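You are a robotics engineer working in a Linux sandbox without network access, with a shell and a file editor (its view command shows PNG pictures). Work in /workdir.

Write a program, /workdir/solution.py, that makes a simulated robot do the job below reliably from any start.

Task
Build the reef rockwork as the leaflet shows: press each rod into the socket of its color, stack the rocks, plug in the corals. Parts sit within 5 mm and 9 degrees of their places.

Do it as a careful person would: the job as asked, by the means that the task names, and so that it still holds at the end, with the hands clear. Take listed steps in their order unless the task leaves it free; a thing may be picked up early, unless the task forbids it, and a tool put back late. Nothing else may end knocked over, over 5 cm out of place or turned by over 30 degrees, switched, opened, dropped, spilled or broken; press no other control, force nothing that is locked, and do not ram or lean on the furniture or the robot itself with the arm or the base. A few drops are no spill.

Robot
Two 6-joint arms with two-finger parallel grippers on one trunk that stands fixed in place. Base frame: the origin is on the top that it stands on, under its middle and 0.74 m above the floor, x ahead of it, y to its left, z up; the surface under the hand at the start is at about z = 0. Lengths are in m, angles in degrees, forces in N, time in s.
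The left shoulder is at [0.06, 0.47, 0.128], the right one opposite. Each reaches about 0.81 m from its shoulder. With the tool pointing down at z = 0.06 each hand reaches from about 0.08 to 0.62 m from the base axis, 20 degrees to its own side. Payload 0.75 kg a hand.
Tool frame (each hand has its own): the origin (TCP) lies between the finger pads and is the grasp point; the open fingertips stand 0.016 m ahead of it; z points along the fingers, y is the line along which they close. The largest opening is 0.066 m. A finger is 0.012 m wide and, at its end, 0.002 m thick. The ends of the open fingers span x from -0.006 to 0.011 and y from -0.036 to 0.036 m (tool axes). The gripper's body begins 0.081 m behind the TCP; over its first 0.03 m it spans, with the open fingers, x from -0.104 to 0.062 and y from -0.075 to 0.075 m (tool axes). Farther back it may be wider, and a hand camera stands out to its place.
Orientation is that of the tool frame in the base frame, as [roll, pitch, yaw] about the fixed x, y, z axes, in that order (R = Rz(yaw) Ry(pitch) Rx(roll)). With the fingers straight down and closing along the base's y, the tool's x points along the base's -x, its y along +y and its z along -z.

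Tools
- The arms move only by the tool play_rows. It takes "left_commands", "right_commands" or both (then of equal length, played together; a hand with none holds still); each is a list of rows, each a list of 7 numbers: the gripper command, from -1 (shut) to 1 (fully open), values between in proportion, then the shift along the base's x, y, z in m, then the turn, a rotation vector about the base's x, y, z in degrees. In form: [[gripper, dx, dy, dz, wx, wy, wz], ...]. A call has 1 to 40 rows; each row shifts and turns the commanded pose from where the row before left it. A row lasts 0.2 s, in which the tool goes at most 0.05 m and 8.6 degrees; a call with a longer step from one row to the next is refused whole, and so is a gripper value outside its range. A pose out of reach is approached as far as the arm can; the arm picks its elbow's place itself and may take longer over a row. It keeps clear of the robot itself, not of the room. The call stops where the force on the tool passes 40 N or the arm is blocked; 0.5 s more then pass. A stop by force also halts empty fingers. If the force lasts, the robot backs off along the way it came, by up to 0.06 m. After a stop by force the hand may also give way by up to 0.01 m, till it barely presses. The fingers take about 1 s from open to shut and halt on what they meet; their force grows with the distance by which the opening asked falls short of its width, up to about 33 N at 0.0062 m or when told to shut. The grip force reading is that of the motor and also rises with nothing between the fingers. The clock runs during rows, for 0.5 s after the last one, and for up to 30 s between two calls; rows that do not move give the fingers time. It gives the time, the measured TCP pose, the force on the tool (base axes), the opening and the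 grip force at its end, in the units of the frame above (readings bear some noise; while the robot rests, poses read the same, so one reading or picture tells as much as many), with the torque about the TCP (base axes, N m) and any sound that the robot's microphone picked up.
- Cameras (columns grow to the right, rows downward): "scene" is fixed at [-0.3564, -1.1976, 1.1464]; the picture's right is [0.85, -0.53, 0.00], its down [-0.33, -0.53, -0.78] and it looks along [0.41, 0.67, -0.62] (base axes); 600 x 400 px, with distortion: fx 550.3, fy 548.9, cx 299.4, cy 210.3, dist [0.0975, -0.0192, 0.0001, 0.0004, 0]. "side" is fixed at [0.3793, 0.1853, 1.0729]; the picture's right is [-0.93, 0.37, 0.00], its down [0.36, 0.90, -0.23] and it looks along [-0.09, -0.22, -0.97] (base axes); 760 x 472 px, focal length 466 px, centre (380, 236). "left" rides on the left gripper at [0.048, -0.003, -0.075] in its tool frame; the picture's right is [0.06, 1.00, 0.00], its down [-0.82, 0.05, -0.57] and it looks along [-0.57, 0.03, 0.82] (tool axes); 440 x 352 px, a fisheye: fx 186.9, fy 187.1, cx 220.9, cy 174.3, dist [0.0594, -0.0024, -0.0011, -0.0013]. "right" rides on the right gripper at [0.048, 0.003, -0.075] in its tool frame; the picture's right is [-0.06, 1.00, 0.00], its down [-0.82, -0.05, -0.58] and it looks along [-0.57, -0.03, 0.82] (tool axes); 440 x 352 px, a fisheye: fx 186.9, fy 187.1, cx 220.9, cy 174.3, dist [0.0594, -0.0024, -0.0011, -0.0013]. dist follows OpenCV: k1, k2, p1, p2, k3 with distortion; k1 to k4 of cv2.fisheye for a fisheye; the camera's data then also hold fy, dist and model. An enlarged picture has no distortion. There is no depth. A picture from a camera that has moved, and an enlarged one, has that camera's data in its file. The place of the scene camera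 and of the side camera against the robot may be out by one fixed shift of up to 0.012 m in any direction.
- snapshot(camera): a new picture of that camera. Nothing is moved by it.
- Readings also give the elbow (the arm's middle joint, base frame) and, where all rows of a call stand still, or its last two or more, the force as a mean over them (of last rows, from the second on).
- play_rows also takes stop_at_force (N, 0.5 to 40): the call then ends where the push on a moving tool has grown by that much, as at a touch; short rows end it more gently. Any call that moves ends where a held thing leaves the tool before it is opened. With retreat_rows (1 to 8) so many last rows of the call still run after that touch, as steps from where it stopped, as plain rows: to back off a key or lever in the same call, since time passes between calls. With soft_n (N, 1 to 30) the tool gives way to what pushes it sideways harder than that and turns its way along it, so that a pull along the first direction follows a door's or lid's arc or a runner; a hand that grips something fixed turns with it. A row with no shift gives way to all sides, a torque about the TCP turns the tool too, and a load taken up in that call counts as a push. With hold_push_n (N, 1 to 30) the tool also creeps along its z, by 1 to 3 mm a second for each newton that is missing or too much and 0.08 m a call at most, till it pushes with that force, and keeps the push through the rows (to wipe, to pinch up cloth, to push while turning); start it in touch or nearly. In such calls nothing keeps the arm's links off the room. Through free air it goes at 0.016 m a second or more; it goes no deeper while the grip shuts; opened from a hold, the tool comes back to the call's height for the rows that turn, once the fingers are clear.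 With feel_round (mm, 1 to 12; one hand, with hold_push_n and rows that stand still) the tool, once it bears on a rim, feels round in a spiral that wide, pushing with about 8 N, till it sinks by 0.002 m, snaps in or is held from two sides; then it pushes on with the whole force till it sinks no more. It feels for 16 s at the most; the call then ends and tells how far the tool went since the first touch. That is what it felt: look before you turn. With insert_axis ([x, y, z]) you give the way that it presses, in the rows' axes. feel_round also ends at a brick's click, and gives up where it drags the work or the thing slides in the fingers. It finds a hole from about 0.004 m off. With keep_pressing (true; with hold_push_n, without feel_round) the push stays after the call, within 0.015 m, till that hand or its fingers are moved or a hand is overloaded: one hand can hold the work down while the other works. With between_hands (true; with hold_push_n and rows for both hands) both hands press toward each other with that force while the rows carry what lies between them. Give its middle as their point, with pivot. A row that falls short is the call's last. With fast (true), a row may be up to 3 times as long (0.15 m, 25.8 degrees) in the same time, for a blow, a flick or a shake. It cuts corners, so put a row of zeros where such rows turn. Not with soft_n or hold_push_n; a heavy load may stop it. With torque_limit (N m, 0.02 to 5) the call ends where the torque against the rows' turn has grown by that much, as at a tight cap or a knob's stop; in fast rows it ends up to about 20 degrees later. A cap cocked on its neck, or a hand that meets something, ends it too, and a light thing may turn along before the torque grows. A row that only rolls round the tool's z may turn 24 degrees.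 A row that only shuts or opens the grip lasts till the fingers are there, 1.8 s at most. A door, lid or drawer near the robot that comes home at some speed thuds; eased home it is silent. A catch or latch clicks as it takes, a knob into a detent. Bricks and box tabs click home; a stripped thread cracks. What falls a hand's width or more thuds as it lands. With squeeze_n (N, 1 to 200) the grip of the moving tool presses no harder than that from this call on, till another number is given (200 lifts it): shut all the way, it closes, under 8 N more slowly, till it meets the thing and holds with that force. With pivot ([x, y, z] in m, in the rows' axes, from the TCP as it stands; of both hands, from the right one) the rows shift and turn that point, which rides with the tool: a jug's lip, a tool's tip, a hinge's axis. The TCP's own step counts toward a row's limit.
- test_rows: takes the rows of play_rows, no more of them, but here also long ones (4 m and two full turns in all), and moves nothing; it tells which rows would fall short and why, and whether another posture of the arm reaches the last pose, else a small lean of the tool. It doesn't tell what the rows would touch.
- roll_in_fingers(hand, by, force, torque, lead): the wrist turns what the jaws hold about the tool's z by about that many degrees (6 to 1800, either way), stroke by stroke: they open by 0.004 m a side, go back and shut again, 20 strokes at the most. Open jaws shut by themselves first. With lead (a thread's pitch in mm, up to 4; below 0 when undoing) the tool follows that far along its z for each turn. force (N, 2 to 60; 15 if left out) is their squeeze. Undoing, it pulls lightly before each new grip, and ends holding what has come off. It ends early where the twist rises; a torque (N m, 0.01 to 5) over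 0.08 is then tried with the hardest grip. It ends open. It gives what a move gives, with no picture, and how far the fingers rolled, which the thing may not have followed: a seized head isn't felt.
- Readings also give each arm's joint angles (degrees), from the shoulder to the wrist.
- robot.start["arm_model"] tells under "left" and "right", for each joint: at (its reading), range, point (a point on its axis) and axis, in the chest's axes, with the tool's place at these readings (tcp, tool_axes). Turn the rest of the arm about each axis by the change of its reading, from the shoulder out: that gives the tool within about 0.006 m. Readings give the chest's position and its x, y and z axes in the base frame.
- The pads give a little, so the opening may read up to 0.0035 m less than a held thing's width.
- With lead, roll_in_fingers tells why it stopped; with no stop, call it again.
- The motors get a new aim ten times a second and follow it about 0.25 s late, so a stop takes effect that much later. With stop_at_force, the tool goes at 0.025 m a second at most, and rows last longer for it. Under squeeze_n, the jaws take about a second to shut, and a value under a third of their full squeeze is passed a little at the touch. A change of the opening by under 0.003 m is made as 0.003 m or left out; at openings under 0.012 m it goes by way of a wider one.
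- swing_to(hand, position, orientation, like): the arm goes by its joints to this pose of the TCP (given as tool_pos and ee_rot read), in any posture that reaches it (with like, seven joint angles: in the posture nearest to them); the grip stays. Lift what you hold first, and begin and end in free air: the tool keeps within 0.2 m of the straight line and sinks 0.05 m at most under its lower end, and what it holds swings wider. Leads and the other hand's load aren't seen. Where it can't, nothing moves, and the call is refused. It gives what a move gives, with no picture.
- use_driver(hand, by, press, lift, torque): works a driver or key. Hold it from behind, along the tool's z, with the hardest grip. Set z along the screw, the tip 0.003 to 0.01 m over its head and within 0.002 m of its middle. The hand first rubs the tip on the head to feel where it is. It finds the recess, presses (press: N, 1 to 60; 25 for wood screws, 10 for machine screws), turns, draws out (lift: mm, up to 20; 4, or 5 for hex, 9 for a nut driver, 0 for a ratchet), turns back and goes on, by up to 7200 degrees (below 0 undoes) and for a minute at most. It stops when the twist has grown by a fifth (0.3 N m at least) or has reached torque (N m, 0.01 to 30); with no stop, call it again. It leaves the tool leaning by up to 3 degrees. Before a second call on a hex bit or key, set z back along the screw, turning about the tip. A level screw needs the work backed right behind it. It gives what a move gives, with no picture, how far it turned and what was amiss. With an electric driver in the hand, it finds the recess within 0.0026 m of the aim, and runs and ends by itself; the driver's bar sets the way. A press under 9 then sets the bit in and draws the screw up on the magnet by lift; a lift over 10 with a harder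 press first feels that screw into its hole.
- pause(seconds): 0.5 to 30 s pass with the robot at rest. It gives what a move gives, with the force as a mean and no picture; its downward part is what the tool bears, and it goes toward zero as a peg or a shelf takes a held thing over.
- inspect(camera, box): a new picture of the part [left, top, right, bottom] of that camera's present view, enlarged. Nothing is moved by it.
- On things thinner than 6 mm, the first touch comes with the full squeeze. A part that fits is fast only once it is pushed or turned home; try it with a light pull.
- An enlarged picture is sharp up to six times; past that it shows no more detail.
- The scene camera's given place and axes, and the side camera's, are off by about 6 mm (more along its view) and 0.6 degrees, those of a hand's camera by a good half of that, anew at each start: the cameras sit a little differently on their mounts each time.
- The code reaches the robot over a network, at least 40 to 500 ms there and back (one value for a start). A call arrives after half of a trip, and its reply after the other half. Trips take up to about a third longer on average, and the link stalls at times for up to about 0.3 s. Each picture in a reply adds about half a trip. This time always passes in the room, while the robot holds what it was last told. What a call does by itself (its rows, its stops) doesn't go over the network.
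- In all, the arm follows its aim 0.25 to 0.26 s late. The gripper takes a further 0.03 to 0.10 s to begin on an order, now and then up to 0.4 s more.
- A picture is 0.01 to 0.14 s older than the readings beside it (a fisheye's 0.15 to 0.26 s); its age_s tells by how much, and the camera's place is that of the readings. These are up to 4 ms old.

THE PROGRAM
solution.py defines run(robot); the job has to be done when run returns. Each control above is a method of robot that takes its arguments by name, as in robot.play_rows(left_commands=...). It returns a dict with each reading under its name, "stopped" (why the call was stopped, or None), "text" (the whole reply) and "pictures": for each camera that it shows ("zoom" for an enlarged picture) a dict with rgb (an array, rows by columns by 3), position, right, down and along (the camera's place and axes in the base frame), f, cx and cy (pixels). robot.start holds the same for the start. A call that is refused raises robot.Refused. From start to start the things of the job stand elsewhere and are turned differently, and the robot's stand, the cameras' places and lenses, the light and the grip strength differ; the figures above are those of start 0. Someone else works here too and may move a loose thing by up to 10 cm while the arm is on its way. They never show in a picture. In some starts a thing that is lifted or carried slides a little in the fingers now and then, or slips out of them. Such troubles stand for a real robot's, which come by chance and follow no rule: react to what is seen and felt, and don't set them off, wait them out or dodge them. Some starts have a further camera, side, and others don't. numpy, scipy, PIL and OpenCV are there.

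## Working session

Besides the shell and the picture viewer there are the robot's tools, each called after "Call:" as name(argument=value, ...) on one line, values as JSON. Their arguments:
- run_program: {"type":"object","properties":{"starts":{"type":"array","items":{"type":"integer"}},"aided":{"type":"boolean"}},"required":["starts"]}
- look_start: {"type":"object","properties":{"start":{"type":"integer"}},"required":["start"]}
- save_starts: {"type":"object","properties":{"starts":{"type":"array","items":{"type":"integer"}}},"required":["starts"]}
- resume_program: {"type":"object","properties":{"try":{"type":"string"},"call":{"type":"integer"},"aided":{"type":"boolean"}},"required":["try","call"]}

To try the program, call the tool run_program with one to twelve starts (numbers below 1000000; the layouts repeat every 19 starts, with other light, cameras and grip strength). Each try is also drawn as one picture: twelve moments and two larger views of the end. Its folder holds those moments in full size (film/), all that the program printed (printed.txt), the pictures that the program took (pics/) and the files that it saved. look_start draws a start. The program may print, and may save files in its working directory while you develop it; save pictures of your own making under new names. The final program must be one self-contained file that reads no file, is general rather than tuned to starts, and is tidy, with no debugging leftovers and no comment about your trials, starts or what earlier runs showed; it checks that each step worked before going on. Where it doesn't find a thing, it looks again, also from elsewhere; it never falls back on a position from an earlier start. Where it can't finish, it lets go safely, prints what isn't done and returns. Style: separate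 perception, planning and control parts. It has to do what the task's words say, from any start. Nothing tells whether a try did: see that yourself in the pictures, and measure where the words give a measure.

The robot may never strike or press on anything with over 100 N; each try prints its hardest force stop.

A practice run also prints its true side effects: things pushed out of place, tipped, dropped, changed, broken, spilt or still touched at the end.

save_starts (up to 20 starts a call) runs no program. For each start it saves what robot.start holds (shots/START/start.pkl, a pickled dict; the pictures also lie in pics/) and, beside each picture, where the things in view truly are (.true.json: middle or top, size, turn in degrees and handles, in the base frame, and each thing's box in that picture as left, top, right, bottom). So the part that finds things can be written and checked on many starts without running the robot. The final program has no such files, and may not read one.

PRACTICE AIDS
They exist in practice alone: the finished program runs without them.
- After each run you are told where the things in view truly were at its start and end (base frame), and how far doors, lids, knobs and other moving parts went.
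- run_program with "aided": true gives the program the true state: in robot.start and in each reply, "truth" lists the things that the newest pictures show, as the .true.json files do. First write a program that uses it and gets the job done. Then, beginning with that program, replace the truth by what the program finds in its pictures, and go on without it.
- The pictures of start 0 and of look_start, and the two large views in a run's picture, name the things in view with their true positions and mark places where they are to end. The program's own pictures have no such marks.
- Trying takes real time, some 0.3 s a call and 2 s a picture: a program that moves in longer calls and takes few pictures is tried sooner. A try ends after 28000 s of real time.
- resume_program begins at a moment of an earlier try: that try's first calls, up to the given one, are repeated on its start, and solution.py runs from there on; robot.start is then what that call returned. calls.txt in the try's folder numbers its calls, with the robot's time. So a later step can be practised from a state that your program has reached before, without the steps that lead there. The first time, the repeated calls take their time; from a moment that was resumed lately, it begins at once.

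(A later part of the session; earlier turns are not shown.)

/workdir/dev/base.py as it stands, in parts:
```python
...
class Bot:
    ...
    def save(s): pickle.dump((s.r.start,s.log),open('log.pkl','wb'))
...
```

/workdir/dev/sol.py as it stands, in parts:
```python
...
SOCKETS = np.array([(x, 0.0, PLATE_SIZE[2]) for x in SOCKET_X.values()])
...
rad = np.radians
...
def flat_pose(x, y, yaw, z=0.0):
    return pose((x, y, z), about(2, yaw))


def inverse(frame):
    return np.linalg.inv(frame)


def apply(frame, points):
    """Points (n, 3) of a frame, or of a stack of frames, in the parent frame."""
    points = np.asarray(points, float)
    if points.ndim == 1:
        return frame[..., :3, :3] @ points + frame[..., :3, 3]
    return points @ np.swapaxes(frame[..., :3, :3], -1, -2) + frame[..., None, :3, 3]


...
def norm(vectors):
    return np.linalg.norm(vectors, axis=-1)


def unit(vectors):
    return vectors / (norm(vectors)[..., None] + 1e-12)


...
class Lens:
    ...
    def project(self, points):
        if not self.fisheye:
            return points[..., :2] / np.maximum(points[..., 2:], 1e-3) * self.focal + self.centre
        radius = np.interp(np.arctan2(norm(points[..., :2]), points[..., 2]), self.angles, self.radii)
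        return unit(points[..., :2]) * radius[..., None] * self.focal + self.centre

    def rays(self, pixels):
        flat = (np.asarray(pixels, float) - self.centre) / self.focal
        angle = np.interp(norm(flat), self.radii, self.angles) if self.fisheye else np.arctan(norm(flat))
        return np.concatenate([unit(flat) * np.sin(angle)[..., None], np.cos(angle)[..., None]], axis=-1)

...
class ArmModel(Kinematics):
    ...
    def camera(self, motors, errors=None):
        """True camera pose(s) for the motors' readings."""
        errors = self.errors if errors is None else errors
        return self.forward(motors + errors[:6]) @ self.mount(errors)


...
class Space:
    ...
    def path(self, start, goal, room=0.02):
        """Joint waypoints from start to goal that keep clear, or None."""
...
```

```bash
cd /workdir; for f in dev/src/*.py; do echo "#### $f"; cat $f; done
```

```text
#### dev/src/00_head.py
import itertools
from dataclasses import dataclass, field

import cv2
import numpy as np
from scipy.ndimage import map_coordinates
from scipy.optimize import least_squares
from scipy.spatial.transform import Rotation
#### dev/src/10_kit.py
FULL_GAP = 0.066
PLATE_SIZE = (0.31, 0.12, 0.018)
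SOCKET_X = {"orange": -0.095, "yellow": 0.015, "green": 0.105}
SOCKETS = np.array([(x, 0.0, PLATE_SIZE[2]) for x in SOCKET_X.values()])
#### dev/src/20_geometry.py
# =============================================================================
# Geometry: poses are 4x4 matrices, angles are radians
# =============================================================================

UP = np.array([0.0, 0.0, 1.0])
DOWN = np.diag([-1.0, 1.0, -1.0])
rad = np.radians


def turn(vector):
    return Rotation.from_rotvec(vector).as_matrix()


def turn_vector(matrix):
    return Rotation.from_matrix(matrix).as_rotvec()


def about(axis, angle):
    """Rotation(s) about the coordinate axis 0, 1 or 2."""
    return turn(np.multiply.outer(angle, np.eye(3)[axis]))


def pose(position=(0.0, 0.0, 0.0), rotation=np.eye(3)):
    shape = np.broadcast_shapes(np.shape(position)[:-1], np.shape(rotation)[:-2])
    result = np.zeros(shape + (4, 4))
    result[..., :3, :3] = rotation
    result[..., :3, 3] = position
    result[..., 3, 3] = 1.0
    return result


def flat_pose(x, y, yaw, z=0.0):
    return pose((x, y, z), about(2, yaw))


def inverse(frame):
    return np.linalg.inv(frame)


def apply(frame, points):
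    """Points (n, 3) of a frame, or of a stack of frames, in the parent frame."""
    points = np.asarray(points, float)
    if points.ndim == 1:
        return frame[..., :3, :3] @ points + frame[..., :3, 3]
    return points @ np.swapaxes(frame[..., :3, :3], -1, -2) + frame[..., None, :3, 3]


def shifted(frame, shift):
    result = frame.copy()
    result[..., :3, 3] += shift
    return result


def nudged(frame, step, pivot=None):
    """The frame shifted by step[:3] and turned by step[3:] about a point of the parent frame."""
    pivot = frame[:3, 3] if pivot is None else pivot
    rotation = turn(step[3:6])
    return pose(pivot + step[:3] + rotation @ (frame[:3, 3] - pivot), rotation @ frame[:3, :3])


def difference(start, end):
    """The step that nudged() needs to take one frame to the other."""
    return np.r_[end[:3, 3] - start[:3, 3], turn_vector(end[:3, :3] @ start[:3, :3].T)]


def norm(vectors):
    return np.linalg.norm(vectors, axis=-1)


def unit(vectors):
    return vectors / (norm(vectors)[..., None] + 1e-12)


def wrap(angle):
    return (angle + np.pi) % (2 * np.pi) - np.pi


def heading_of(vector):
    return np.arctan2(vector[..., 1], vector[..., 0])


def tilt_of(frame):
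    return np.arccos(np.clip(frame[..., 2, 2], -1.0, 1.0))


def circle(radius, z=0.0, count=48):
    angles = np.arange(count) * 2 * np.pi / count
    return np.c_[radius * np.cos(angles), radius * np.sin(angles), np.full(count, z)]


def hand_rotation(heading, pitch=0.0, roll=0.0):
    """Fingers down, the camera looking along the heading; pitch tips the fingers that way too."""
    return about(2, heading) @ about(1, -np.asarray(pitch)) @ about(0, roll) @ DOWN


class Kinematics:
    """Closed-form model of one arm.

    Its joint vector holds the waist's heading, the angles of the upper arm from the vertical
    and of the forearm from the upper arm, the forearm's roll, and the wrist's pitch and roll.
    """

    def __init__(self, model, chest):
        points = np.array(model["point"]) + chest
        self.shoulder = points[1]
        self.upper = norm(points[3] - points[1])
        self.fore = norm(points[5] - points[3])
        self.hand = norm(np.array(model["tcp"]) + chest - points[5])
        arm = points[3] - points[1]
        crank = np.arctan2(norm(arm[:2]), arm[2])
        crank *= np.sign(arm[:2] @ (points[5] - points[1])[:2])
        crank -= rad(model["at"][1])
        limits = rad(np.delete(np.array(model["range"], float), 2, axis=0))
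        limits += np.array([0.0, crank, -crank, 0.0, 0.0, 0.0])[:, None]
        self.low, self.high = limits[:, 0] + rad(4), limits[:, 1] - rad(4)
        # Keep away from the stretched elbow and from the wrist's singular posture.
        self.low[2], self.low[4] = rad(16), rad(14)
        self.low[3], self.high[3] = rad(-115), rad(115)

    def links(self, q):
        """Elbow, wrist and tool pose."""
        q = np.asarray(q)
        waist = about(2, q[..., 0])
        forearm = waist @ about(1, q[..., 1] + q[..., 2])
        elbow = self.shoulder + self.upper * (waist @ about(1, q[..., 1]))[..., 2]
        wrist = elbow + self.fore * forearm[..., 2]
        tool = forearm @ about(2, q[..., 3]) @ about(1, q[..., 4]) @ about(2, q[..., 5])
        return elbow, wrist, pose(wrist + self.hand * tool[..., 2], tool)

    def forward(self, q):
        return self.links(q)[2]

    def solve(self, tool):
        """Joints for tool pose(s); a pose out of reach gives a stretched elbow."""
        reach = tool[..., :3, 3] - self.hand * tool[..., :3, 2] - self.shoulder
        waist = heading_of(reach)
        cosine = (norm(reach) ** 2 - self.upper ** 2 - self.fore ** 2) / (2 * self.upper * self.fore)
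        elbow = np.arccos(np.clip(cosine, -1.0, 1.0))
        upper = np.arctan2(norm(reach[..., :2]), reach[..., 2]) - np.arctan2(
            self.fore * np.sin(elbow), self.upper + self.fore * np.cos(elbow))
        rest = np.swapaxes(about(2, waist) @ about(1, upper + elbow), -1, -2) @ tool[..., :3, :3]
        return np.stack([waist, upper, elbow,
                         np.arctan2(rest[..., 1, 2], rest[..., 0, 2]),
                         np.arccos(np.clip(rest[..., 2, 2], -1.0, 1.0)),
                         np.arctan2(rest[..., 2, 1], -rest[..., 2, 0])], axis=-1)

    def slack(self, q):
        """How far the nearest joint is from its limit."""
        return np.minimum(q - self.low, self.high - q).min(axis=-1)

    def jacobian(self, q):
        here = self.forward(q)
        return np.array([difference(here, moved) for moved in self.forward(q + 1e-5 * np.eye(6))]).T / 1e-5
#### dev/src/25_camera.py
class Lens:
    """Maps between camera-frame directions and pixels (the first pixel's middle is 0.5, 0.5)."""

    def __init__(self, picture):
        self.focal = np.array([picture["f"], picture.get("fy", picture["f"])], float)
        self.centre = np.array([picture["cx"], picture["cy"]], float)
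        self.size = np.array(picture["rgb"].shape[1::-1])
        self.fisheye = picture.get("model") == "fisheye"
        self.angles = np.linspace(0.0, 1.75, 400)
        if self.fisheye:
            terms = self.angles[:, None] ** np.array([2, 4, 6, 8])
            self.radii = self.angles * (1 + terms @ np.array(picture["dist"][:4]))

    def project(self, points):
        if not self.fisheye:
            return points[..., :2] / np.maximum(points[..., 2:], 1e-3) * self.focal + self.centre
        radius = np.interp(np.arctan2(norm(points[..., :2]), points[..., 2]), self.angles, self.radii)
        return unit(points[..., :2]) * radius[..., None] * self.focal + self.centre

    def rays(self, pixels):
        flat = (np.asarray(pixels, float) - self.centre) / self.focal
        angle = np.interp(norm(flat), self.radii, self.angles) if self.fisheye else np.arctan(norm(flat))
        return np.concatenate([unit(flat) * np.sin(angle)[..., None], np.cos(angle)[..., None]], axis=-1)

    def shows(self, pixels, margin=0.0):
        return np.all((pixels > margin) & (pixels < self.size - margin), axis=-1)


def camera_of(picture):
    """The camera's pose as the robot reports it."""
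    left, _, right = np.linalg.svd(np.c_[picture["right"], picture["down"], picture["along"]])
    return pose(picture["position"], left @ right)


def tool_of(reply, side):
    """The tool's pose as the robot reports it."""
    return pose(reply[side + "_tool_pos"],
                Rotation.from_euler("xyz", reply[side + "_ee_rot"], degrees=True).as_matrix())


class ArmModel(Kinematics):
    """An arm's kinematics with its hand camera and the corrections found by calibration."""

    def __init__(self, start, side):
        super().__init__(start["arm_model"][side], np.array(start["chest position"]))
        self.side = side
        self.outward = np.sign(self.shoulder[1])
        self.lens = Lens(start["pictures"][side])
        self.given_mount = inverse(tool_of(start, side)) @ camera_of(start["pictures"][side])
        self.errors = np.zeros(12)  # six joint offsets, then the camera's shift and turn
        self.cast = np.zeros(3)     # log gains that undo the camera's colour cast

    @property
    def offsets(self):
        return self.errors[:6]

    def mount(self, errors=None):
        return nudged(self.given_mount, (self.errors if errors is None else errors)[6:])

    def camera(self, motors, errors=None):
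        """True camera pose(s) for the motors' readings."""
        errors = self.errors if errors is None else errors
        return self.forward(motors + errors[:6]) @ self.mount(errors)


def finger_spheres(gap):
    """Spheres (x, y, z, radius) in the tool frame that fill both wedge-shaped fingers."""
    spheres = []
    for z in (0.0135, 0.007, -0.001, -0.011, -0.023, -0.038, -0.056):
        back = (0.016 - z) / 0.085
        radius = np.clip(0.001 + 0.015 * back, 0.002, 0.011)
        for x in np.linspace(-0.003 - 0.033 * back + radius, 0.008 + 0.018 * back - radius, 3):
            spheres += [(x, side * (gap / 2 + 0.003 * back + radius), z, radius) for side in (-1, 1)]
    return np.array(spheres)


def box_spheres(low, high, radius=0.009):
    """Spheres that cover the surface of a box."""
    low, high = np.add(low, radius / 2), np.subtract(high, radius / 2)
    axes = [np.linspace(a, b, int((b - a) / 0.028) + 2) for a, b in zip(low, high)]
    grid = np.array(list(itertools.product(*axes)))
    shell = grid[(np.isclose(grid, low) | np.isclose(grid, high)).any(axis=1)]
    return np.c_[shell, np.full(len(shell), radius)]


PALM_SPHERES = np.vstack([
    box_spheres((-0.034, -0.076, -0.112), (0.026, 0.076, -0.069)),    # the fingers' rail
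    box_spheres((0.036, -0.010, -0.099), (0.062, 0.010, -0.077)),     # the fisheye camera
    box_spheres((-0.125, -0.028, -0.140), (-0.068, 0.028, -0.085)),   # the camera housing opposite
    [(0.0, 0.0, z, 0.042) for z in (-0.13, -0.16, -0.2)]])            # the wrist
#### dev/src/30_view.py
class View:
    """A hand camera's picture together with the arm's posture."""

    def __init__(self, picture, model, gap):
        self.rgb, self.lens, self.model, self.gap = picture["rgb"], Lens(picture), model, gap
        self.motors = model.solve(camera_of(picture) @ inverse(model.given_mount))
#### dev/src/50_space.py
# =============================================================================
# Planning: free space and paths
# =============================================================================

@dataclass
class Block:
    """An obstacle: a box of the given half sizes, grown by a radius."""
    frame: np.ndarray
    half: tuple
    radius: float = 0.0

    def distance(self, points):
        excess = np.abs((points - self.frame[:3, 3]) @ self.frame[:3, :3]) - self.half
        return norm(np.maximum(excess, 0.0)) + np.minimum(excess.max(axis=-1), 0.0) - self.radius


def capsule(start, end, radius):
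    start, end = np.asarray(start, float), np.asarray(end, float)
    rotation = Rotation.align_vectors([end - start], [UP])[0].as_matrix()
    return Block(pose((start + end) / 2, rotation), (0.0, 0.0, norm(end - start) / 2), radius)


def arm_blocks(model, q):
    """An arm as an obstacle to the other one."""
    elbow, wrist, tool = model.links(q)
    return [capsule(model.shoulder, elbow, 0.055), capsule(elbow, wrist, 0.055),
            Block(tool @ pose((-0.03, 0.0, -0.1)), (0.095, 0.076, 0.116), 0.01)]


def trunk_blocks(models):
    """The mast and the arms' pedestals."""
    blocks = [capsule((0, 0, -0.05), (0, 0, 0.03), 0.056), capsule((0, 0, 0.06), (-0.18, 0, 0.6), 0.036)]
    for model in models:
        foot = model.shoulder * (1, 1, 0)
        blocks += [capsule(foot, foot + 0.05 * UP, 0.066), capsule(foot, model.shoulder, 0.052)]
    return blocks


class Space:
    """Tells how far one arm, with what it carries, stays from the obstacles."""

    def __init__(self, model, blocks, gap=FULL_GAP, load=None, touched=()):
        self.model, self.blocks, self.touched = model, list(blocks), list(touched)
        self.tips = finger_spheres(gap)
        self.load = np.zeros((0, 4)) if load is None else load

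    def clearance(self, q):
        """Clearance for joint vectors (n, 6).

        Fingers and load may come close to things; the hand's body and the arm need more room,
        also from the blocks in `touched`, which the fingers and the load are meant to meet.
        """
        elbow, wrist, tool = self.model.links(np.atleast_2d(q))
        near = np.vstack([self.tips, self.load])
        near_points, near_radii = apply(tool, near[:, :3]), near[:, 3]
        steps = np.linspace(0.0, 1.0, 8)[:, None]
        forearm = elbow[:, None] * steps + wrist[:, None] * (1 - steps)
        palm = apply(tool, PALM_SPHERES[:, :3])
        far_points = np.concatenate([palm, forearm], axis=1)
        far_radii = np.r_[PALM_SPHERES[:, 3], np.full(8, 0.04)] + 0.005
        gaps = [(far_points[..., 2] - far_radii).min(axis=1),
                (near_points[:, :len(self.tips), 2] - self.tips[:, 3]).min(axis=1) + 0.01]
        for block in self.blocks:
            gaps.append((block.distance(near_points) - near_radii).min(axis=1))
        for block in self.blocks + self.touched:
            gaps.append((block.distance(far_points) - far_radii).min(axis=1))
        # The hand against the arm's own upper arm, whose lower part stands behind the line to the elbow.
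        along = (elbow - self.model.shoulder)[:, None]
        offset = palm - self.model.shoulder
        share = np.clip((offset * along).sum(axis=-1) / self.model.upper ** 2, 0.0, 1.0)
        gaps.append((norm(offset - share[..., None] * along) - PALM_SPHERES[:, 3] - 0.022).min(axis=1))
        return np.min(gaps, axis=0)

    def admits(self, tools, room=0.004):
        """Joints for tool poses (n, 4, 4), and their clearance (-1 where out of reach or too tight)."""
        q = self.model.solve(tools)
        clear = np.full(len(q), -1.0)
        reached = self.model.slack(q) > 0
        if reached.any():
            clear[reached] = self.clearance(q[reached])
        return q, np.where(clear >= room, clear, -1.0)

    def raised(self, q, height):
        """The posture with the tool higher by so much, drawn in where the arm needs that."""
        tool = shifted(self.model.forward(q), height * UP)
        inward = -np.array([np.cos(q[0]), np.sin(q[0]), 0.0])
        pulls = np.array([0.0, 0.01, 0.02, 0.04, 0.06, 0.09, -0.03, -0.06, 0.13, 0.18])
        options = self.model.solve(pose(tool[:3, 3] + np.outer(pulls, inward), tool[:3, :3]))
        usable = (self.model.slack(options) > -rad(2)) & (np.abs(options - q).max(axis=1) < 1.5)
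        return options[np.argmax(usable)] if usable.any() else q

    def path(self, start, goal, room=0.02):
        """Joint waypoints from start to goal that keep clear, or None."""
        ends = self.clearance([start, goal])
        end_points = self.model.forward(np.array([start, goal]))[:, :3, 3]
        neutral = self.model.solve(pose(self.model.shoulder + (0.3, 0.0, 0.15), hand_rotation(0.0)))

        def climb(q, height):
            lift = height - self.model.forward(q)[2, 3]
            return [self.raised(q, part * lift) for part in (0.0, 1 / 3, 2 / 3, 1.0)] if lift > 0 else [q]

        def routes():
            for height in np.arange(end_points[:, 2].min(), 0.36, 0.03):
                yield climb(start, height) + climb(goal, height)[::-1]
            for height, share in itertools.product((0.2, 0.3), (0.5, 0.0, 1.0)):
                first, last = climb(start, height), climb(goal, height)[::-1]
                drawn_in = [np.r_[q[0], neutral[1:5], start[5] * (1 - share) + goal[5] * share]
                            for q in (start, goal)]
                yield first + drawn_in + last

        for wanted in (room, room / 3):
            for route in routes():
                samples = self.sampled(route)
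                points = self.model.forward(samples)[:, :3, 3]
                # Near a tight end the path only has to be about as clear as that end.
                needed = np.minimum(wanted, np.min(
                    [end - 0.002 + 0.15 * np.maximum(norm(points - point) - 0.04, 0.0)
                     for end, point in zip(ends, end_points)], axis=0))
                if np.all(self.clearance(samples) >= needed):
                    return route
        return None

    def sampled(self, route):
        pieces = [route[0][None]]
        for a, b in zip(route, route[1:]):
            count = int(np.abs(b - a) @ (0.6, 0.6, 0.5, 0.2, 0.2, 0.1) / 0.02) + 1
            pieces.append(np.linspace(a, b, count + 1)[1:])
        return np.vstack(pieces)
#### dev/src/70_arm.py
# =============================================================================
# Control: one arm
# =============================================================================

class Trouble(Exception):
    """A step did not go as planned."""


class Arm:
    """Moves one arm in the calibrated frame and makes up for its joints' friction."""

    def __init__(self, robot, side):
        self.robot, self.side = robot, side
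        self.model = ArmModel(robot.start, side)
        self.opening = FULL_GAP
        self.command = tool_of(robot.start, side)
        self.sag = np.zeros(6)  # command minus reading, without the friction's share
        self._read(robot.start)

    def _read(self, reply):
        self.reply = reply
        self.motors = self.model.solve(tool_of(reply, self.side))
        self.gap = reply[self.side + "_finger_gap"]

    @property
    def joints(self):
        return self.motors + self.model.offsets

    @property
    def tool(self):
        return self.model.forward(self.joints)

    @property
    def friction(self):
        """By how much each joint trails its command."""
        stretch = norm(self.model.links(self.motors)[1][:2] - self.model.shoulder[:2])
        return rad([0.27, 0.2 + 0.7 * stretch, 0.41, 0.12, 0.1, 0.22])

    def _play(self, commands, still, **options):
        """Sends commanded poses as rows; tells why the robot stopped, if it did."""
        grip = float(np.clip(2 * self.opening / FULL_GAP - 1, -1.0, 1.0))
        commands = list(commands) + [commands[-1]] * still
        for first in range(0, len(commands), 40):
            rows = []
            for command in commands[first:first + 40]:
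                step = difference(self.command, command)
                rows.append([grip, *step[:3].tolist(), *np.degrees(step[3:]).tolist()])
                self.command = command
            self._read(self.robot.play_rows(**{self.side + "_commands": rows}, **options))
            if self.reply["stopped"]:
                self.command = tool_of(self.reply, self.side)
                return self.reply["stopped"]
        return None

    def follow(self, route, step=0.03, free=True, still=1, **options):
        """Passes through joint waypoints; `free` says that nothing is touched on the way."""
        friction, before = self.friction, self.motors
        lag = np.clip(self.model.solve(self.command) - before - self.sag, -friction, friction)
        aims, last = [self.model.solve(self.command)], before
        for waypoint in np.asarray(route) - self.model.offsets:
            lag = np.where(np.abs(waypoint - last) > rad(0.03), np.sign(waypoint - last) * friction, lag)
            aim, last = waypoint + self.sag + lag, waypoint
            for count in itertools.count(1):
                piece = np.linspace(aims[-1], aim, count + 1)
                tools = self.model.forward(piece)
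                steps = np.array([difference(a, b) for a, b in zip(tools, tools[1:])])
                if norm(steps[:, :3]).max() <= step and norm(steps[:, 3:]).max() <= rad(7.5):
                    break
            aims += list(piece[1:])
        stopped = self._play(self.model.forward(np.array(aims[1:])), still, **options)
        if free and stopped:
            raise Trouble(f"the {self.side} arm was stopped: {stopped}")
        if free:
            total = self.model.solve(self.command) - self.motors
            moved = np.abs(self.motors - before) > rad(0.12)
            self.sag = total - np.where(moved, lag, np.clip(total - self.sag, -friction, friction))
        return stopped

    def line(self, target, step=0.02, **options):
        """Moves the tool straight to a pose."""
        start = self.tool
        whole = difference(start, target)
        count = int(max(norm(whole[:3]) / step, norm(whole[3:]) / rad(6))) + 1
        route = self.model.solve(np.array([nudged(start, whole * k / count) for k in range(1, count + 1)]))
        if np.abs(np.diff(np.vstack([self.joints, route]), axis=0)).max() > rad(45):
            raise Trouble(f"the {self.side} arm cannot go straight there")
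        return self.follow(route, step=step + 0.012, **options)

    def settle(self, target, point=np.zeros(3), within=0.0005, tries=4, **options):
        """Goes to a pose and corrects until a point of the tool frame is where it should be."""
        for _ in range(tries):
            self.line(target, **options)
            if norm(apply(self.tool, point) - apply(target, point)) < within:
                break

    def set_fingers(self, opening, **options):
        self.opening = opening
        self._play([self.command], 1, **options)

    def look(self):
        return View(self.robot.snapshot(camera=self.side)["pictures"][self.side], self.model, self.gap)

    def look_at(self, points, margin=6.0):
        """An enlarged picture of the region that holds these points."""
        lens = self.model.lens
        pixels = lens.project(apply(inverse(self.model.camera(self.motors)), points))
        pixels = np.clip(pixels, 0, lens.size)
        middle = (pixels.min(axis=0) + pixels.max(axis=0)) / 2
        half = np.clip(np.ptp(pixels, axis=0).max() / 2 + margin, 30, 150)
        middle = np.clip(middle, half, lens.size - half)
        box = [int(v) for v in np.r_[middle - half, middle + half]]
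        return View(self.robot.inspect(camera=self.side, box=box)["pictures"]["zoom"], self.model, self.gap)
```

```bash
cd /workdir; python3 - <<'E'
import sys,pickle; sys.path.insert(0,'dev')
from sol import *
from PIL import Image
for s in (19,334):
    st,views=pickle.load(open(f'runs/011_start{s}/log.pkl','rb'))
    sv=[v for t,v in views if t=='survey']
    print(len(sv),len(views))
    W=4
    ims=[v.rgb for v in sv]
    while len(ims)%W: ims.append(ims[0]*0)
    Image.fromarray(np.vstack([np.hstack(ims[i:i+W]) for i in range(0,len(ims),W)])).save(f'dev/m{s}.png')
    cv=[cv2.resize(v.rgb,(300,300),interpolation=cv2.INTER_AREA) for t,v in views if t=='cal']
    W=6
    while len(cv)%W: cv.append(cv[0]*0)
    Image.fromarray(np.vstack([np.hstack(cv[i:i+W]) for i in range(0,len(cv),W)])).save(f'dev/c{s}.png')
E
```

```text
12 36
12 36
```

View /workdir/dev/m334.png

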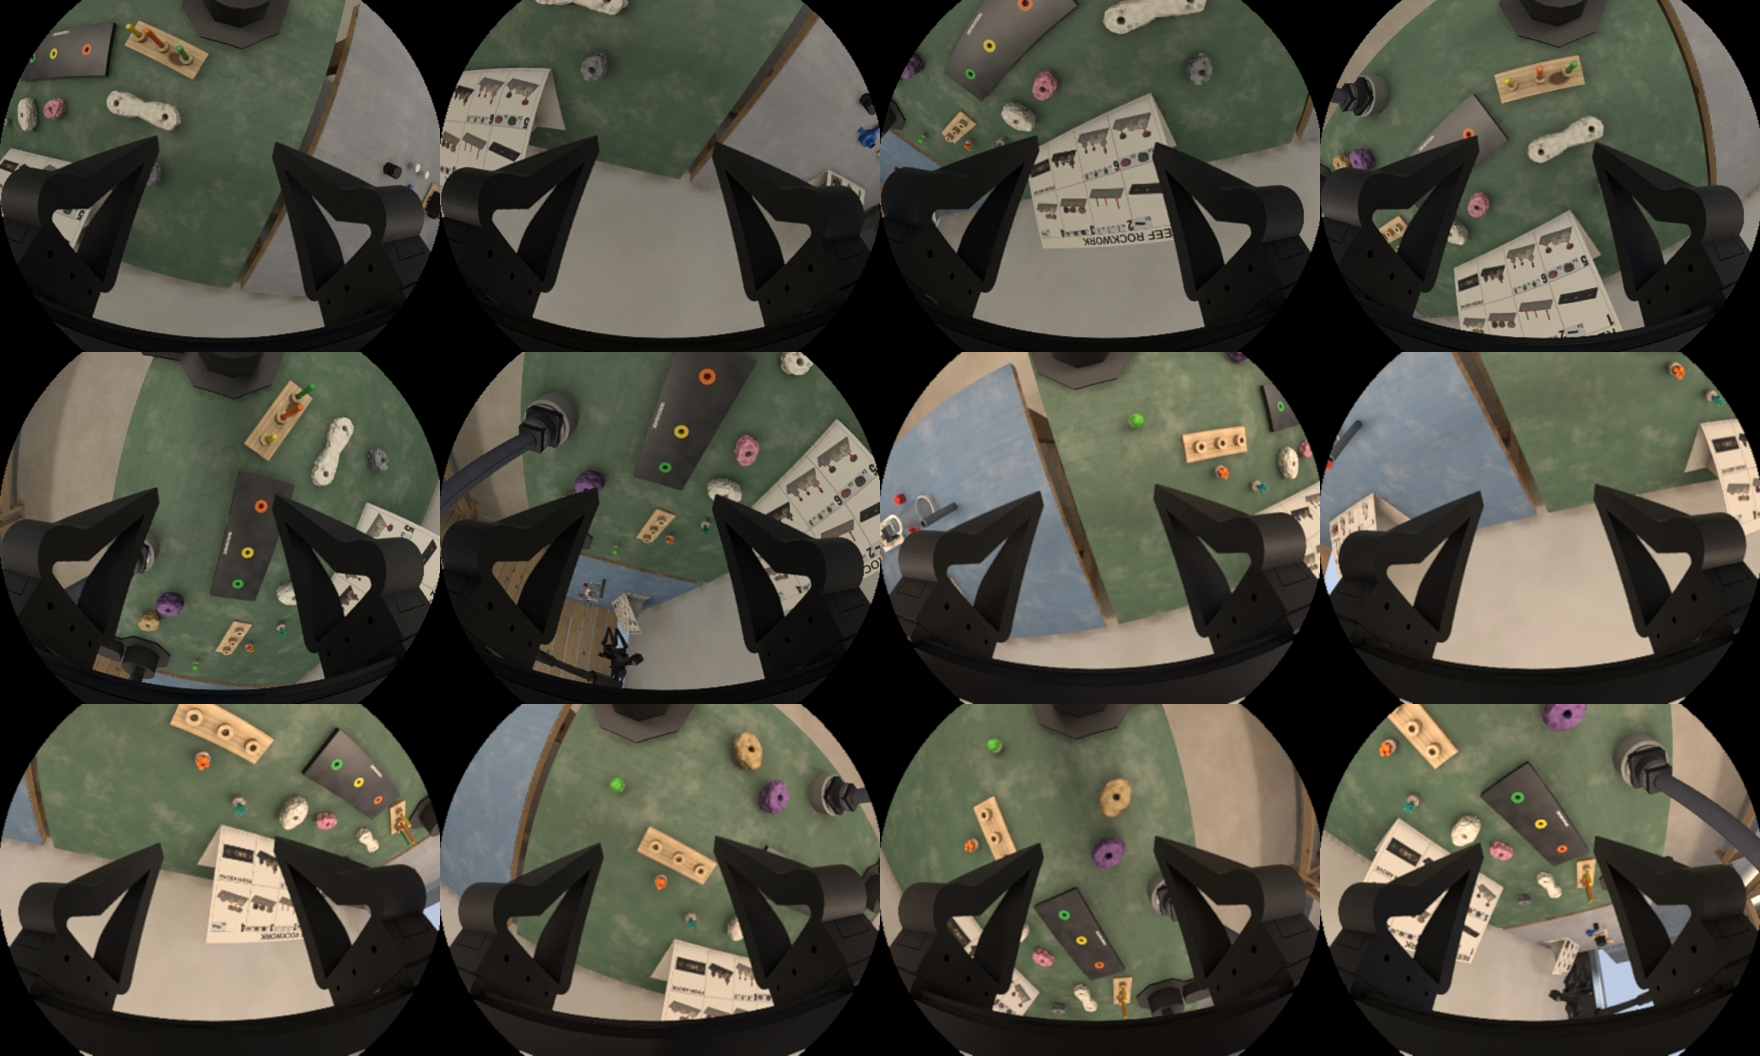

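View /workdir/dev/c334.png

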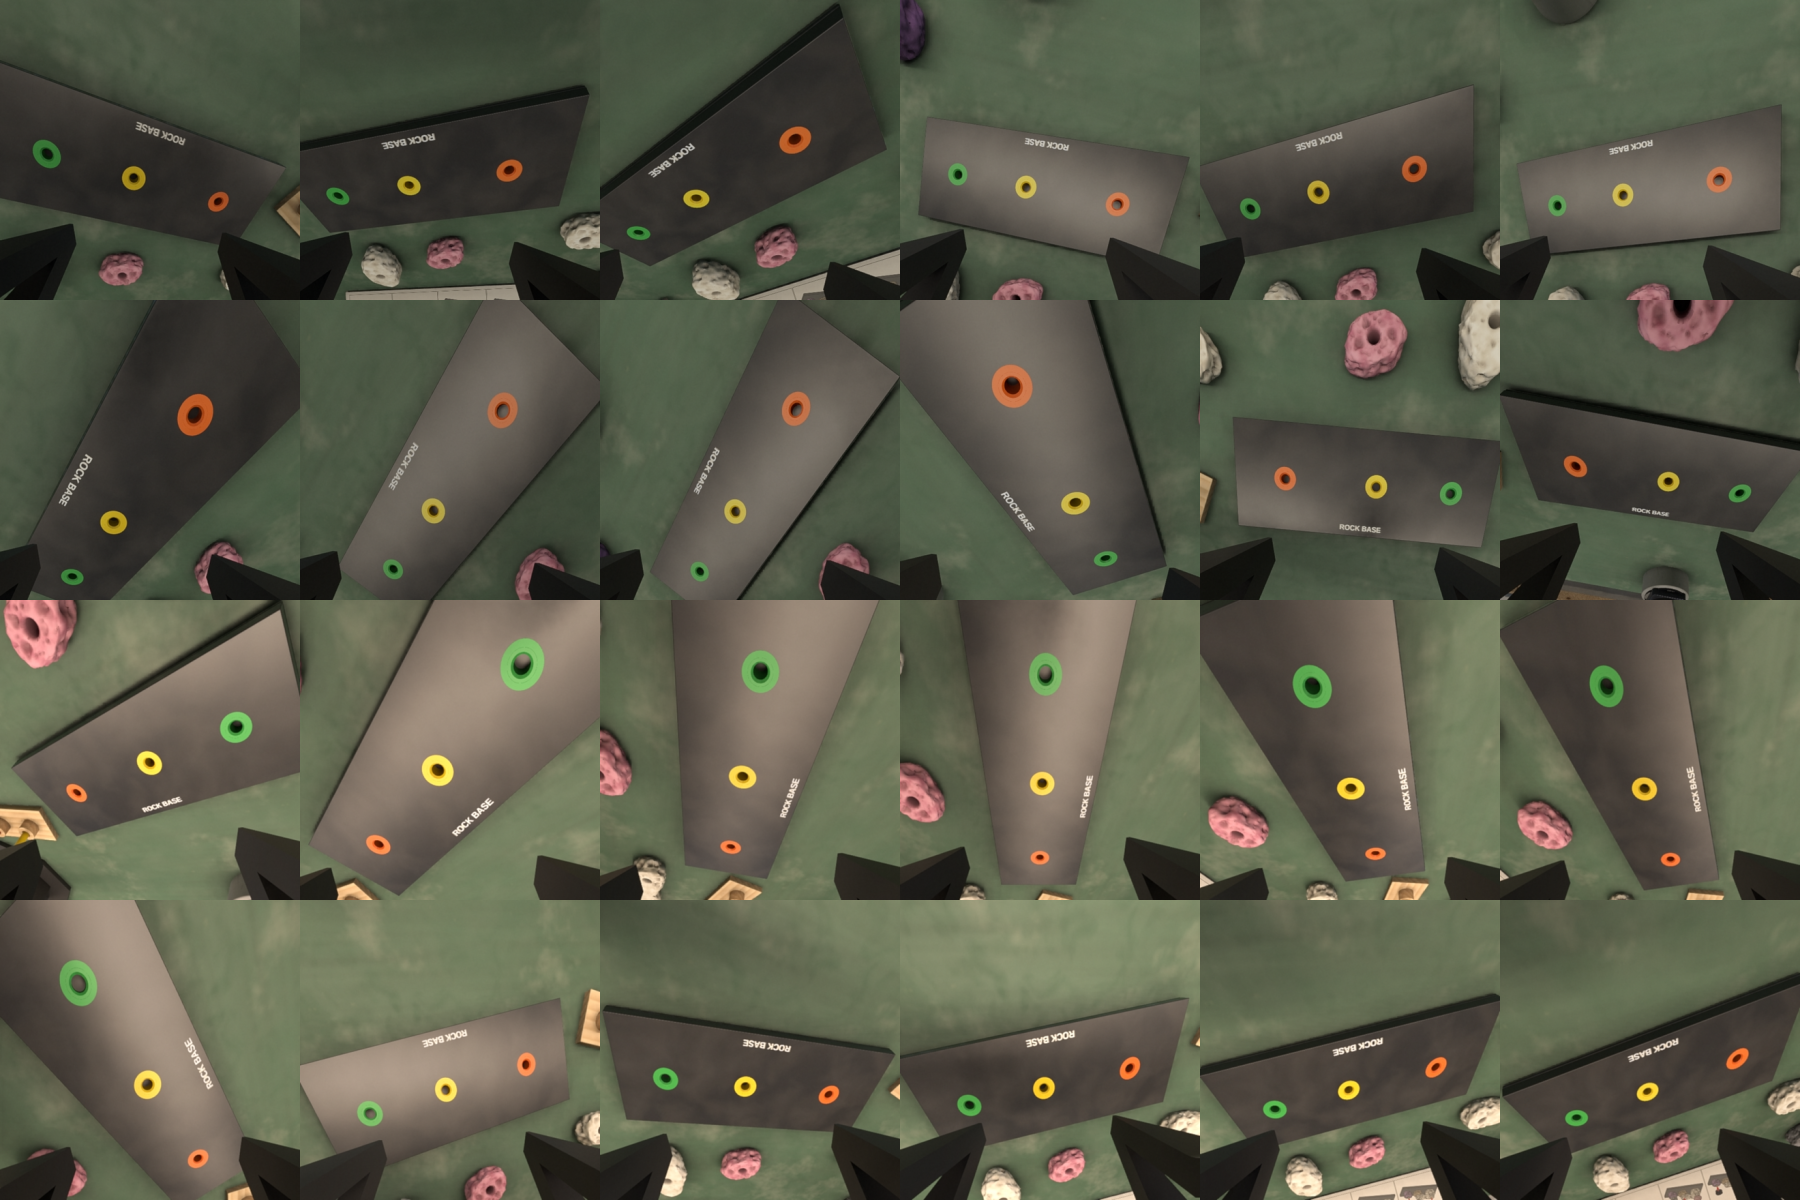

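```bash
cd /workdir; cat > dev/t.py <<'E'
import sys,pickle; sys.path.insert(0,'/workdir/dev')
from sol import *
def tones(rgb):
    l=np.log(rgb.astype(np.float32)+3)
    return np.dstack([l[...,0]-l[...,1],l[...,2]-l[...,1],l.mean(2)])
def table_tone(v):
    cam=v.model.camera(v.motors)
    g=np.array(list(itertools.product(np.arange(.1,.5,.01),np.arange(-.55,.55,.01),[0])))
    px=v.lens.project(apply(inverse(cam),g)); ok=(px[:,1]>20)&(px[:,1]<130)&(abs(px[:,0]-220)<130)
    p=px[ok].astype(int); return tones(v.rgb)[p[:,1],p[:,0]]
def load(s):
    st,views=pickle.load(open(f'/workdir/runs/011_start{s}/log.pkl','rb'))
    T={t['name']:t for t in st['truth']}
    return st,views,T
def ring_edge(v,cam,centre,r=.013,w=.005):
    lin=v.rgb.astype(np.float32)
    c=np.array(centre,float)
    for it in range(3):
        ang=np.arange(48)*2*np.pi/48; d=np.c_[np.cos(ang),np.sin(ang),0*ang]
        rs=np.linspace(r-w,r+w,41)
        px=v.lens.project(apply(inverse(cam),(c+d[:,None]*rs[None,:,None]).reshape(-1,3))).reshape(48,41,2)
        S=np.stack([map_coordinates(lin[...,k],[px[...,1]-.5,px[...,0]-.5],order=1) for k in range(3)],-1)
        ch=S-S.mean(-1,keepdims=True)
        a=np.median(ch[:,3:8].reshape(-1,3),0); b=np.median(ch[:,-6:].reshape(-1,3),0)
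        f=(ch-b)@(a-b)/((a-b)@(a-b))
        g=-np.gradient(cv2.GaussianBlur(f,(1,1),0) if 0 else cv2.GaussianBlur(f,(9,1),2),axis=1)
        k=np.clip(g.argmax(1),1,39); i=np.arange(48)
        den=g[i,k-1]-2*g[i,k]+g[i,k+1]; sub=np.where(den<0,.5*(g[i,k-1]-g[i,k+1])/np.minimum(den,-1e-9),0)
        e=rs[k]+np.clip(sub,-1,1)*(rs[1]-rs[0])
        A=np.c_[d[:,:2],np.ones(48)]
        x=least_squares(lambda x:A@x-e,[0,0,r],loss='cauchy',f_scale=.0002,x_scale=.001).x
        c[:2]+=x[:2]; w=.004
    return c,x[2],np.median(abs(A@x-e))
if __name__=='__main__':
  for s in (19,271,334):
    st,views,T=load(s); t=T['rock base plate']; P=flat_pose(*t['centre'][:2],rad(t['yaw'])); S=apply(P,SOCKETS)
    models={v.model.side:v.model for _,v in views}; obs=[]
    for side,m in models.items():
        tt=np.median(np.vstack([table_tone(v) for tag,v in views if tag=='survey' and v.model is m]),0)
        for tag,v in views:
            if tag!='cal' or v.model is not m: continue
            to=cv2.GaussianBlur(tones(v.rgb),(0,0),1)-tt+(-.196,-.124,0); cam=m.camera(v.motors)
            a,b=to[...,0],to[...,1]
            masks=[(a>.3)&(b<-.15),(abs(a-.08)<.2)&(b<-.45),(a<-.3)&(b<-.25)]
            for k,mask in enumerate(masks):
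                n,lab,stat,cen=cv2.connectedComponentsWithStats(mask.astype(np.uint8))
                p=v.lens.project(apply(inverse(cam),S[k])); cand=[i for i in range(1,n) if stat[i,4]>80]
                if not cand: print('none',k); continue
                i=min(cand,key=lambda i:norm(cen[i]-p)); 
                ray=cam[:3,:3]@v.lens.rays(cen[i]+.5); c=cam[:3,3]+ray*(.018-cam[2,3])/ray[2]
                obs.append([v,k,cen[i]+.5])
    def solve(obs,extra=False):
        def res(x):
            P=flat_pose(*x[24:27]); S=apply(P,SOCKETS+(0,0,x[27]*extra)); r=[]
            for v,k,ray in obs:
                e=x[:12] if v.model.side=='left' else x[12:24]
                d=apply(inverse(v.model.camera(v.motors,e)),S[k])
                r.append(np.cross(d,ray)[:2]/.0003)
            sig=np.r_[np.full(6,rad(3)),np.full(3,.003),np.full(3,rad(.4))]
            return np.r_[np.ravel(r),x[:12]/sig,x[12:24]/sig,x[27]/.01]
        x=np.r_[models['left'].errors,models['right'].errors,t['centre'][:2],rad(t['yaw']),0]
        o=least_squares(res,x,loss='soft_l1',x_scale='jac'); x=o.x
        models['left'].errors=x[:12]; models['right'].errors=x[12:24]
        r=o.fun[:2*len(obs)].reshape(-1,2)*.3
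        sd=np.sqrt(np.diag(np.linalg.inv(o.jac.T@o.jac)))
        for e in (x[:12],x[12:24],sd[:12]): print('  ',np.degrees(e[:6]).round(2),(e[6:9]*1e3).round(1),np.degrees(e[9:]).round(2))
        print('  plate err',((x[24:26]-t['centre'][:2])*1e3).round(1),round(np.degrees(x[26])-t['yaw'],2),'dz',round(x[27]*1e3,2),'resid mm rms',np.sqrt((r**2).mean()).round(3),'med',np.median(norm(r)).round(3),'max',norm(r).max().round(2))
        return flat_pose(*x[24:27]),r
    P,_=solve([(v,k,v.lens.rays(p)) for v,k,p in obs]); S=apply(P,SOCKETS)
    o2=[];R=[]
    for v,k,p in obs:
        cam=v.model.camera(v.motors); c,r,q=ring_edge(v,cam,S[k]); R.append((r,q)); o2.append((v,k,unit(apply(inverse(cam),c))))
    print(s,'radius',np.percentile(np.array(R)*1e3,[5,50,95],axis=0).T.round(2))
    solve(o2,True); P,r=solve(o2)
    rr=r[:len(r)//3*3].reshape(-1,3,2); print('  common part',np.sqrt((rr.mean(1)**2).mean()).round(3),'own',np.sqrt(((rr-rr.mean(1,keepdims=True))**2).mean()).round(3))
    pickle.dump((st,views,P,o2),open(f'/workdir/dev/cal{s}.pkl','wb'))
E
python3 dev/t.py
```

```text
   [-0.27  0.27 -0.1   0.72 -0.97  2.57] [ 3.1 -0.3 -4.9] [-0.    0.75  0.04]
   [ 0.4   0.29 -0.4  -1.29 -0.6   4.84] [ 0.7 -2.1  1.1] [-0.08  0.01  0.07]
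   [0.1  0.13 0.13 0.02 0.08 0.48] [0.5 0.6 0.8] [0.1  0.09 0.4 ]
  plate err [ 3.1 -0.7] 0.61 dz 0.0 resid mm rms 0.379 med 0.337 max 1.85
19 radius [[13.04 13.17 13.33]
 [ 0.02  0.04  0.09]]
   [-0.21  0.14 -0.16  0.72 -0.92  2.81] [ 3.7 -0.2 -5.2] [0.01 0.68 0.04]
   [ 0.35  0.08 -0.36 -1.3  -0.57  4.96] [ 1.  -1.9  0.6] [-0.03  0.03  0.07]
   [0.1  0.16 0.12 0.02 0.08 0.5 ] [0.5 0.6 0.7] [0.09 0.09 0.4 ]
  plate err [ 3.6 -0.9] 0.46 dz 1.67 resid mm rms 0.367 med 0.336 max 1.95
   [-0.24  0.31 -0.1   0.71 -0.97  2.56] [ 3.8 -0.2 -5.3] [0.02 0.68 0.04]
   [ 0.39  0.28 -0.37 -1.3  -0.62  4.81] [ 1.5 -2.1  0.7] [-0.07 -0.05  0.07]
   [0.09 0.12 0.13 0.02 0.08 0.48] [0.5 0.6 0.7] [0.09 0.09 0.4 ]
  plate err [ 3.3 -0.7] 0.65 dz 0.0 resid mm rms 0.37 med 0.345 max 1.88
  common part 0.355 own 0.103
   [-0.61  0.56 -0.63  1.2   0.45  0.08] [ 1.  -3.4 -1.8] [ 0.24 -0.04  0.03]
   [-0.64 -0.    0.12  0.72  1.12 -0.5 ] [-2.8 -1.6 -0. ] [-0.02  0.02  0.01]
   [0.09 0.09 0.08 0.02 0.06 0.46] [0.6 0.7 0.6] [0.12 0.11 0.4 ]
  plate err [-1.2 -0.1] 0.03 dz 0.0 resid mm rms 0.448 med 0.19 max 3.22
271 radius [[13.03 13.22 13.42]
 [ 0.02  0.04  0.14]]
   [-0.59  0.6  -0.64  1.2   0.45  0.1 ] [ 1.9 -3.4 -2.2] [ 0.24 -0.14  0.03]
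   [-0.66  0.01  0.13  0.72  1.1  -0.5 ] [-2.1 -1.9 -0.3] [-0.07 -0.04  0.01]
   [0.09 0.13 0.08 0.02 0.06 0.46] [0.6 0.7 0.6] [0.12 0.12 0.4 ]
  plate err [-1.  -0.1] 0.01 dz -0.09 resid mm rms 0.439 med 0.152 max 3.22
   [-0.59  0.59 -0.64  1.2   0.45  0.11] [ 1.9 -3.4 -2.2] [ 0.24 -0.13  0.03]
   [-0.66  0.    0.13  0.72  1.1  -0.49] [-2.2 -1.9 -0.3] [-0.07 -0.04  0.01]
   [0.09 0.09 0.08 0.02 0.06 0.45] [0.6 0.7 0.6] [0.12 0.11 0.4 ]
  plate err [-1.  -0.1] 0.01 dz 0.0 resid mm rms 0.439 med 0.15 max 3.22
  common part 0.422 own 0.122
   [ 1.39  0.46  0.05 -1.42  2.4  -3.25] [ 1.5  2.6 -2.5] [ 0.11  0.03 -0.07]
   [-0.27 -0.07  0.17  2.28 -0.41  1.74] [ 1.   1.2 -5.9] [-0.24 -0.22  0.01]
   [0.11 0.08 0.08 0.02 0.06 0.46] [0.5 0.7 0.5] [0.1  0.09 0.41]
  plate err [-3.2  2.9] 0.2 dz 0.0 resid mm rms 0.146 med 0.158 max 0.65
334 radius [[1.301e+01 1.311e+01 1.329e+01]
 [1.000e-02 3.000e-02 9.000e-02]]
   [ 1.36  0.45  0.08 -1.42  2.38 -3.32] [ 2.2  2.3 -2.9] [ 0.08 -0.03 -0.07]
   [-0.26 -0.02  0.15  2.29 -0.39  1.74] [ 1.8  1.1 -6.6] [-0.25 -0.32  0.01]
   [0.11 0.11 0.08 0.02 0.07 0.46] [0.5 0.7 0.5] [0.1  0.09 0.41]
  plate err [-3.3  2.8] 0.21 dz 0.15 resid mm rms 0.127 med 0.139 max 0.44
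   [ 1.36  0.46  0.09 -1.42  2.37 -3.32] [ 2.2  2.3 -2.9] [ 0.08 -0.03 -0.07]
   [-0.26 -0.01  0.15  2.29 -0.39  1.74] [ 1.9  1.1 -6.6] [-0.25 -0.33  0.01]
   [0.11 0.08 0.08 0.02 0.06 0.46] [0.5 0.7 0.5] [0.1  0.09 0.41]
  plate err [-3.3  2.8] 0.21 dz 0.0 resid mm rms 0.127 med 0.138 max 0.44
  common part 0.116 own 0.051
```

```bash
cd /workdir; cat > dev/t2.py <<'E'
import sys,pickle; sys.path.insert(0,'/workdir/dev')
from sol import *
np.set_printoptions(suppress=True,linewidth=170)
for s in (19,271):
    st,views,P,o2=pickle.load(open(f'/workdir/dev/cal{s}.pkl','rb')); S=apply(P,SOCKETS)
    for i,(tag,v) in enumerate(views):
        o=[(k,r) for w,k,r in o2 if w is v]
        if not o: continue
        cam=v.model.camera(v.motors); out=[]
        for k,r in o:
            d=apply(inverse(cam),S[k]); out.append((r*norm(d)-d)[:2]*1e3)
        print(s,i,v.model.side[0],np.degrees(v.motors).round(0),np.ravel(out).round(1))
E
python3 dev/t2.py; cat runs/011_start19/calls.txt | sed -n 20,50p | cut -c1-200
```

```text
19 6 l [-58.  21.  68. -16.  79. -99.] [-0.2  0.1 -0.2  0.  -0.1 -0.1]
19 7 l [-65.  13.  78.  -7.  70. -95.] [0.2 0.2 0.3 0.3 0.3 0.4]
19 8 l [-55.  19.  83. -22.  63. -95.] [0.1 0.  0.1 0.1 0.1 0. ]
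19 9 l [-93.  21.  78.  28.  75. -82.] [-0.3 -0.3 -0.4 -0.5 -0.5 -0.7]
19 10 l [-101.    4.   96.   36.   69.  -68.] [-0.1  0.   0.1  0.2  0.3  0.3]
19 11 l [-89.  21.  78.  26.  72. -69.] [-0.1  0.1 -0.  -0.   0.1 -0.1]
19 12 l [-67.  28.  50.  -5.  95. -49.] [0.5 0.  0.3 0.1 0.3 0.1]
19 13 l [-49.  41.  39. -26. 103. -41.] [-0.5 -0.2 -0.6 -0.2 -0.6 -0.3]
19 14 l [-47.   7.  86. -23.  72.  77.] [0.2 0.1 0.1 0.2 0.1 0.2]
19 15 l [-35.  10. 100. -44.  64.  81.] [-0.1 -0.  -0.1  0.2  0.   0.3]
19 16 l [-44.   4. 102. -34.  56.  81.] [-0.  -0.3  0.  -0.   0.1  0. ]
19 17 l [-62.  22.  66.  -7.  79.  91.] [ 0.  -0.6  0.  -0.2 -0.1 -0.1]
19 24 r [  40.   20.   71.   27.   83. -121.] [ 0.  -0.2 -0.1 -0.2 -0.4 -0.1]
19 25 r [ 77.  27.  51. -11.  93. -93.] [0.1 0.2 0.3 0.1 0.4 0.1]
19 26 r [ 53.  16.  80.  17.  71. -86.] [ 0.2  0.4  0.2  0.4 -0.1  0.4]
19 27 r [ 46.  39.  45.  24. 101. -56.] [-0.   0.2  0.1  0.2  0.1  0.3]
19 28 r [ 58.  17.  72.  12.  78. -47.] [-0.1 -0.2 -0.1 -0.4 -0.1 -0.4]
19 29 r [ 61.  -5. 107.  11.  47. -30.] [-0.6 -0.3 -0.9 -0.2 -1.3 -0.1]
19 30 r [ 69.   5.  93.  -2.  60. -14.] [0.3 0.  0.4 0.1 0.3 0.2]
19 31 r [59. 25. 60. 12. 88. 24.] [ 0.2 -0.5  0.  -0.6 -0.  -0.6]
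19 32 r [75. 21. 71. -7. 77. 35.] [-1.1  1.  -1.2  1.1 -1.2  1.3]
19 33 r [73. 21. 75. -5. 70. 73.] [ 0.2 -0.2  0.  -0.1 -0.  -0. ]
19 34 r [ 97.  20.  83. -35.  74. 111.] [0.5 0.3 0.4 0.3 0.4 0.2]
19 35 r [ 95.  43.  48. -33.  97. 113.] [ 0.1 -0.3 -0.1 -0.4 -0.3 -0.6]
271 6 l [-111.    8.  113.   58.   56. -100.] [ 0.5  0.4  0.1  0.2 -0.2  0.1]
271 7 l [-97.  25.  70.  28.  79. -80.] [ 0.   0.  -0.1 -0.1 -0.1 -0.2]
271 8 l [-54.  40.  44. -26.  96. -60.] [-0.1  0.  -0.1  0.2  0.1  0.4]
271 9 l [-71.  32.  44.  -5.  96. -50.] [ 0.  -0.   0.1  0.1  0.3  0.1]
271 10 l [-54.  46.  30. -26. 106. -44.] [-0.8 -0.6 -1.  -0.5 -0.9 -0.5]
271 11 l [-80.  20.  73.   8.  71. -17.] [ 0.  -0.1 -0.  -0.1  0.  -0.3]
271 12 l [-62.  41.  31. -13. 106.  -3.] [-0.   0.   0.2  0.1  0.4  0. ]
271 13 l [-69. -10. 109.  -7.  47.  28.] [-0.  -0.1 -0.   0.  -0.  -0.1]
271 14 l [-53.   8.  85. -21.  68.  73.] [-0.3  0.  -0.2  0.  -0.1 -0. ]
271 15 l [-41.  12.  98. -43.  62.  78.] [-0.1 -0.5 -0.  -0.5 -0.  -0.5]
271 16 l [-50.   6.  99. -34.  55.  78.] [1.9 0.6 2.5 1.3 2.9 1.7]
271 17 l [-84.  30.  59.  15.  80.  86.] [-0.1 -0.   0.1  0.1 -0.1  0.1]
271 24 r [  56.   24.   68.   15.   84. -127.] [-0.1  0.1 -0.1  0.1 -0.1  0. ]
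271 25 r [  39.   14.   76.   28.   86. -124.] [ 0.   0.1 -0.  -0.  -0.1 -0.1]
271 26 r [  47.   42.   31.   23.  113. -114.] [ 0.   0.   0.1 -0.1  0.1 -0.1]
271 27 r [ 80.  17.  68. -12.  87. -89.] [ 0.1  0.  -0.1  0.1 -0.4  0.1]
271 28 r [ 57.  23.  55.  10.  98. -71.] [ 0.   0.   0.  -0.1  0.  -0.1]
271 29 r [ 46.  31.  55.  24. 100. -58.] [-0.1  0.1 -0.1 -0.  -0.1 -0.1]
271 30 r [ 59.  10.  84.  12.  74. -49.] [0.4 0.1 0.3 0.  0.2 0.1]
271 31 r [ 61. -13. 114.  13.  48. -33.] [-0.2 -0.2 -0.2 -0.3 -0.1 -0.2]
271 32 r [61. 19. 72. 11. 82. -7.] [ 0.   0.2 -0.   0.  -0.   0. ]
271 33 r [ 57.  35.  43.  15. 107.   6.] [ 0.1  0.   0.  -0.1  0.  -0.1]
271 34 r [76. 12. 84. -6. 70. 73.] [-0.   0.2  0.1  0.1  0.1 -0. ]
271 35 r [103.  13.  91. -35.  74. 114.] [-0.1  0.2  0.2 -0.   0.2 -0.2]
20 30.5 s play_rows
21 31.5 s play_rows
22 31.6 s inspect
23 33.1 s play_rows
24 33.3 s inspect
25 34.9 s play_rows
26 35.0 s inspect
27 38.3 s play_rows
28 39.3 s play_rows
29 40.4 s play_rows
30 41.4 s play_rows
31 42.4 s play_rows
32 43.5 s play_rows
33 44.5 s play_rows
34 44.6 s inspect
35 46.3 s play_rows
36 46.5 s inspect
37 48.2 s play_rows
38 48.3 s inspect
39 50.4 s play_rows
40 51.5 s play_rows
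41 52.5 s play_rows
42 53.5 s play_rows
43 54.6 s play_rows
44 55.6 s play_rows
45 56.6 s play_rows
46 56.8 s inspect
47 58.5 s play_rows
48 58.6 s inspect
49 62.7 s play_rows
50 62.8 s inspect
```

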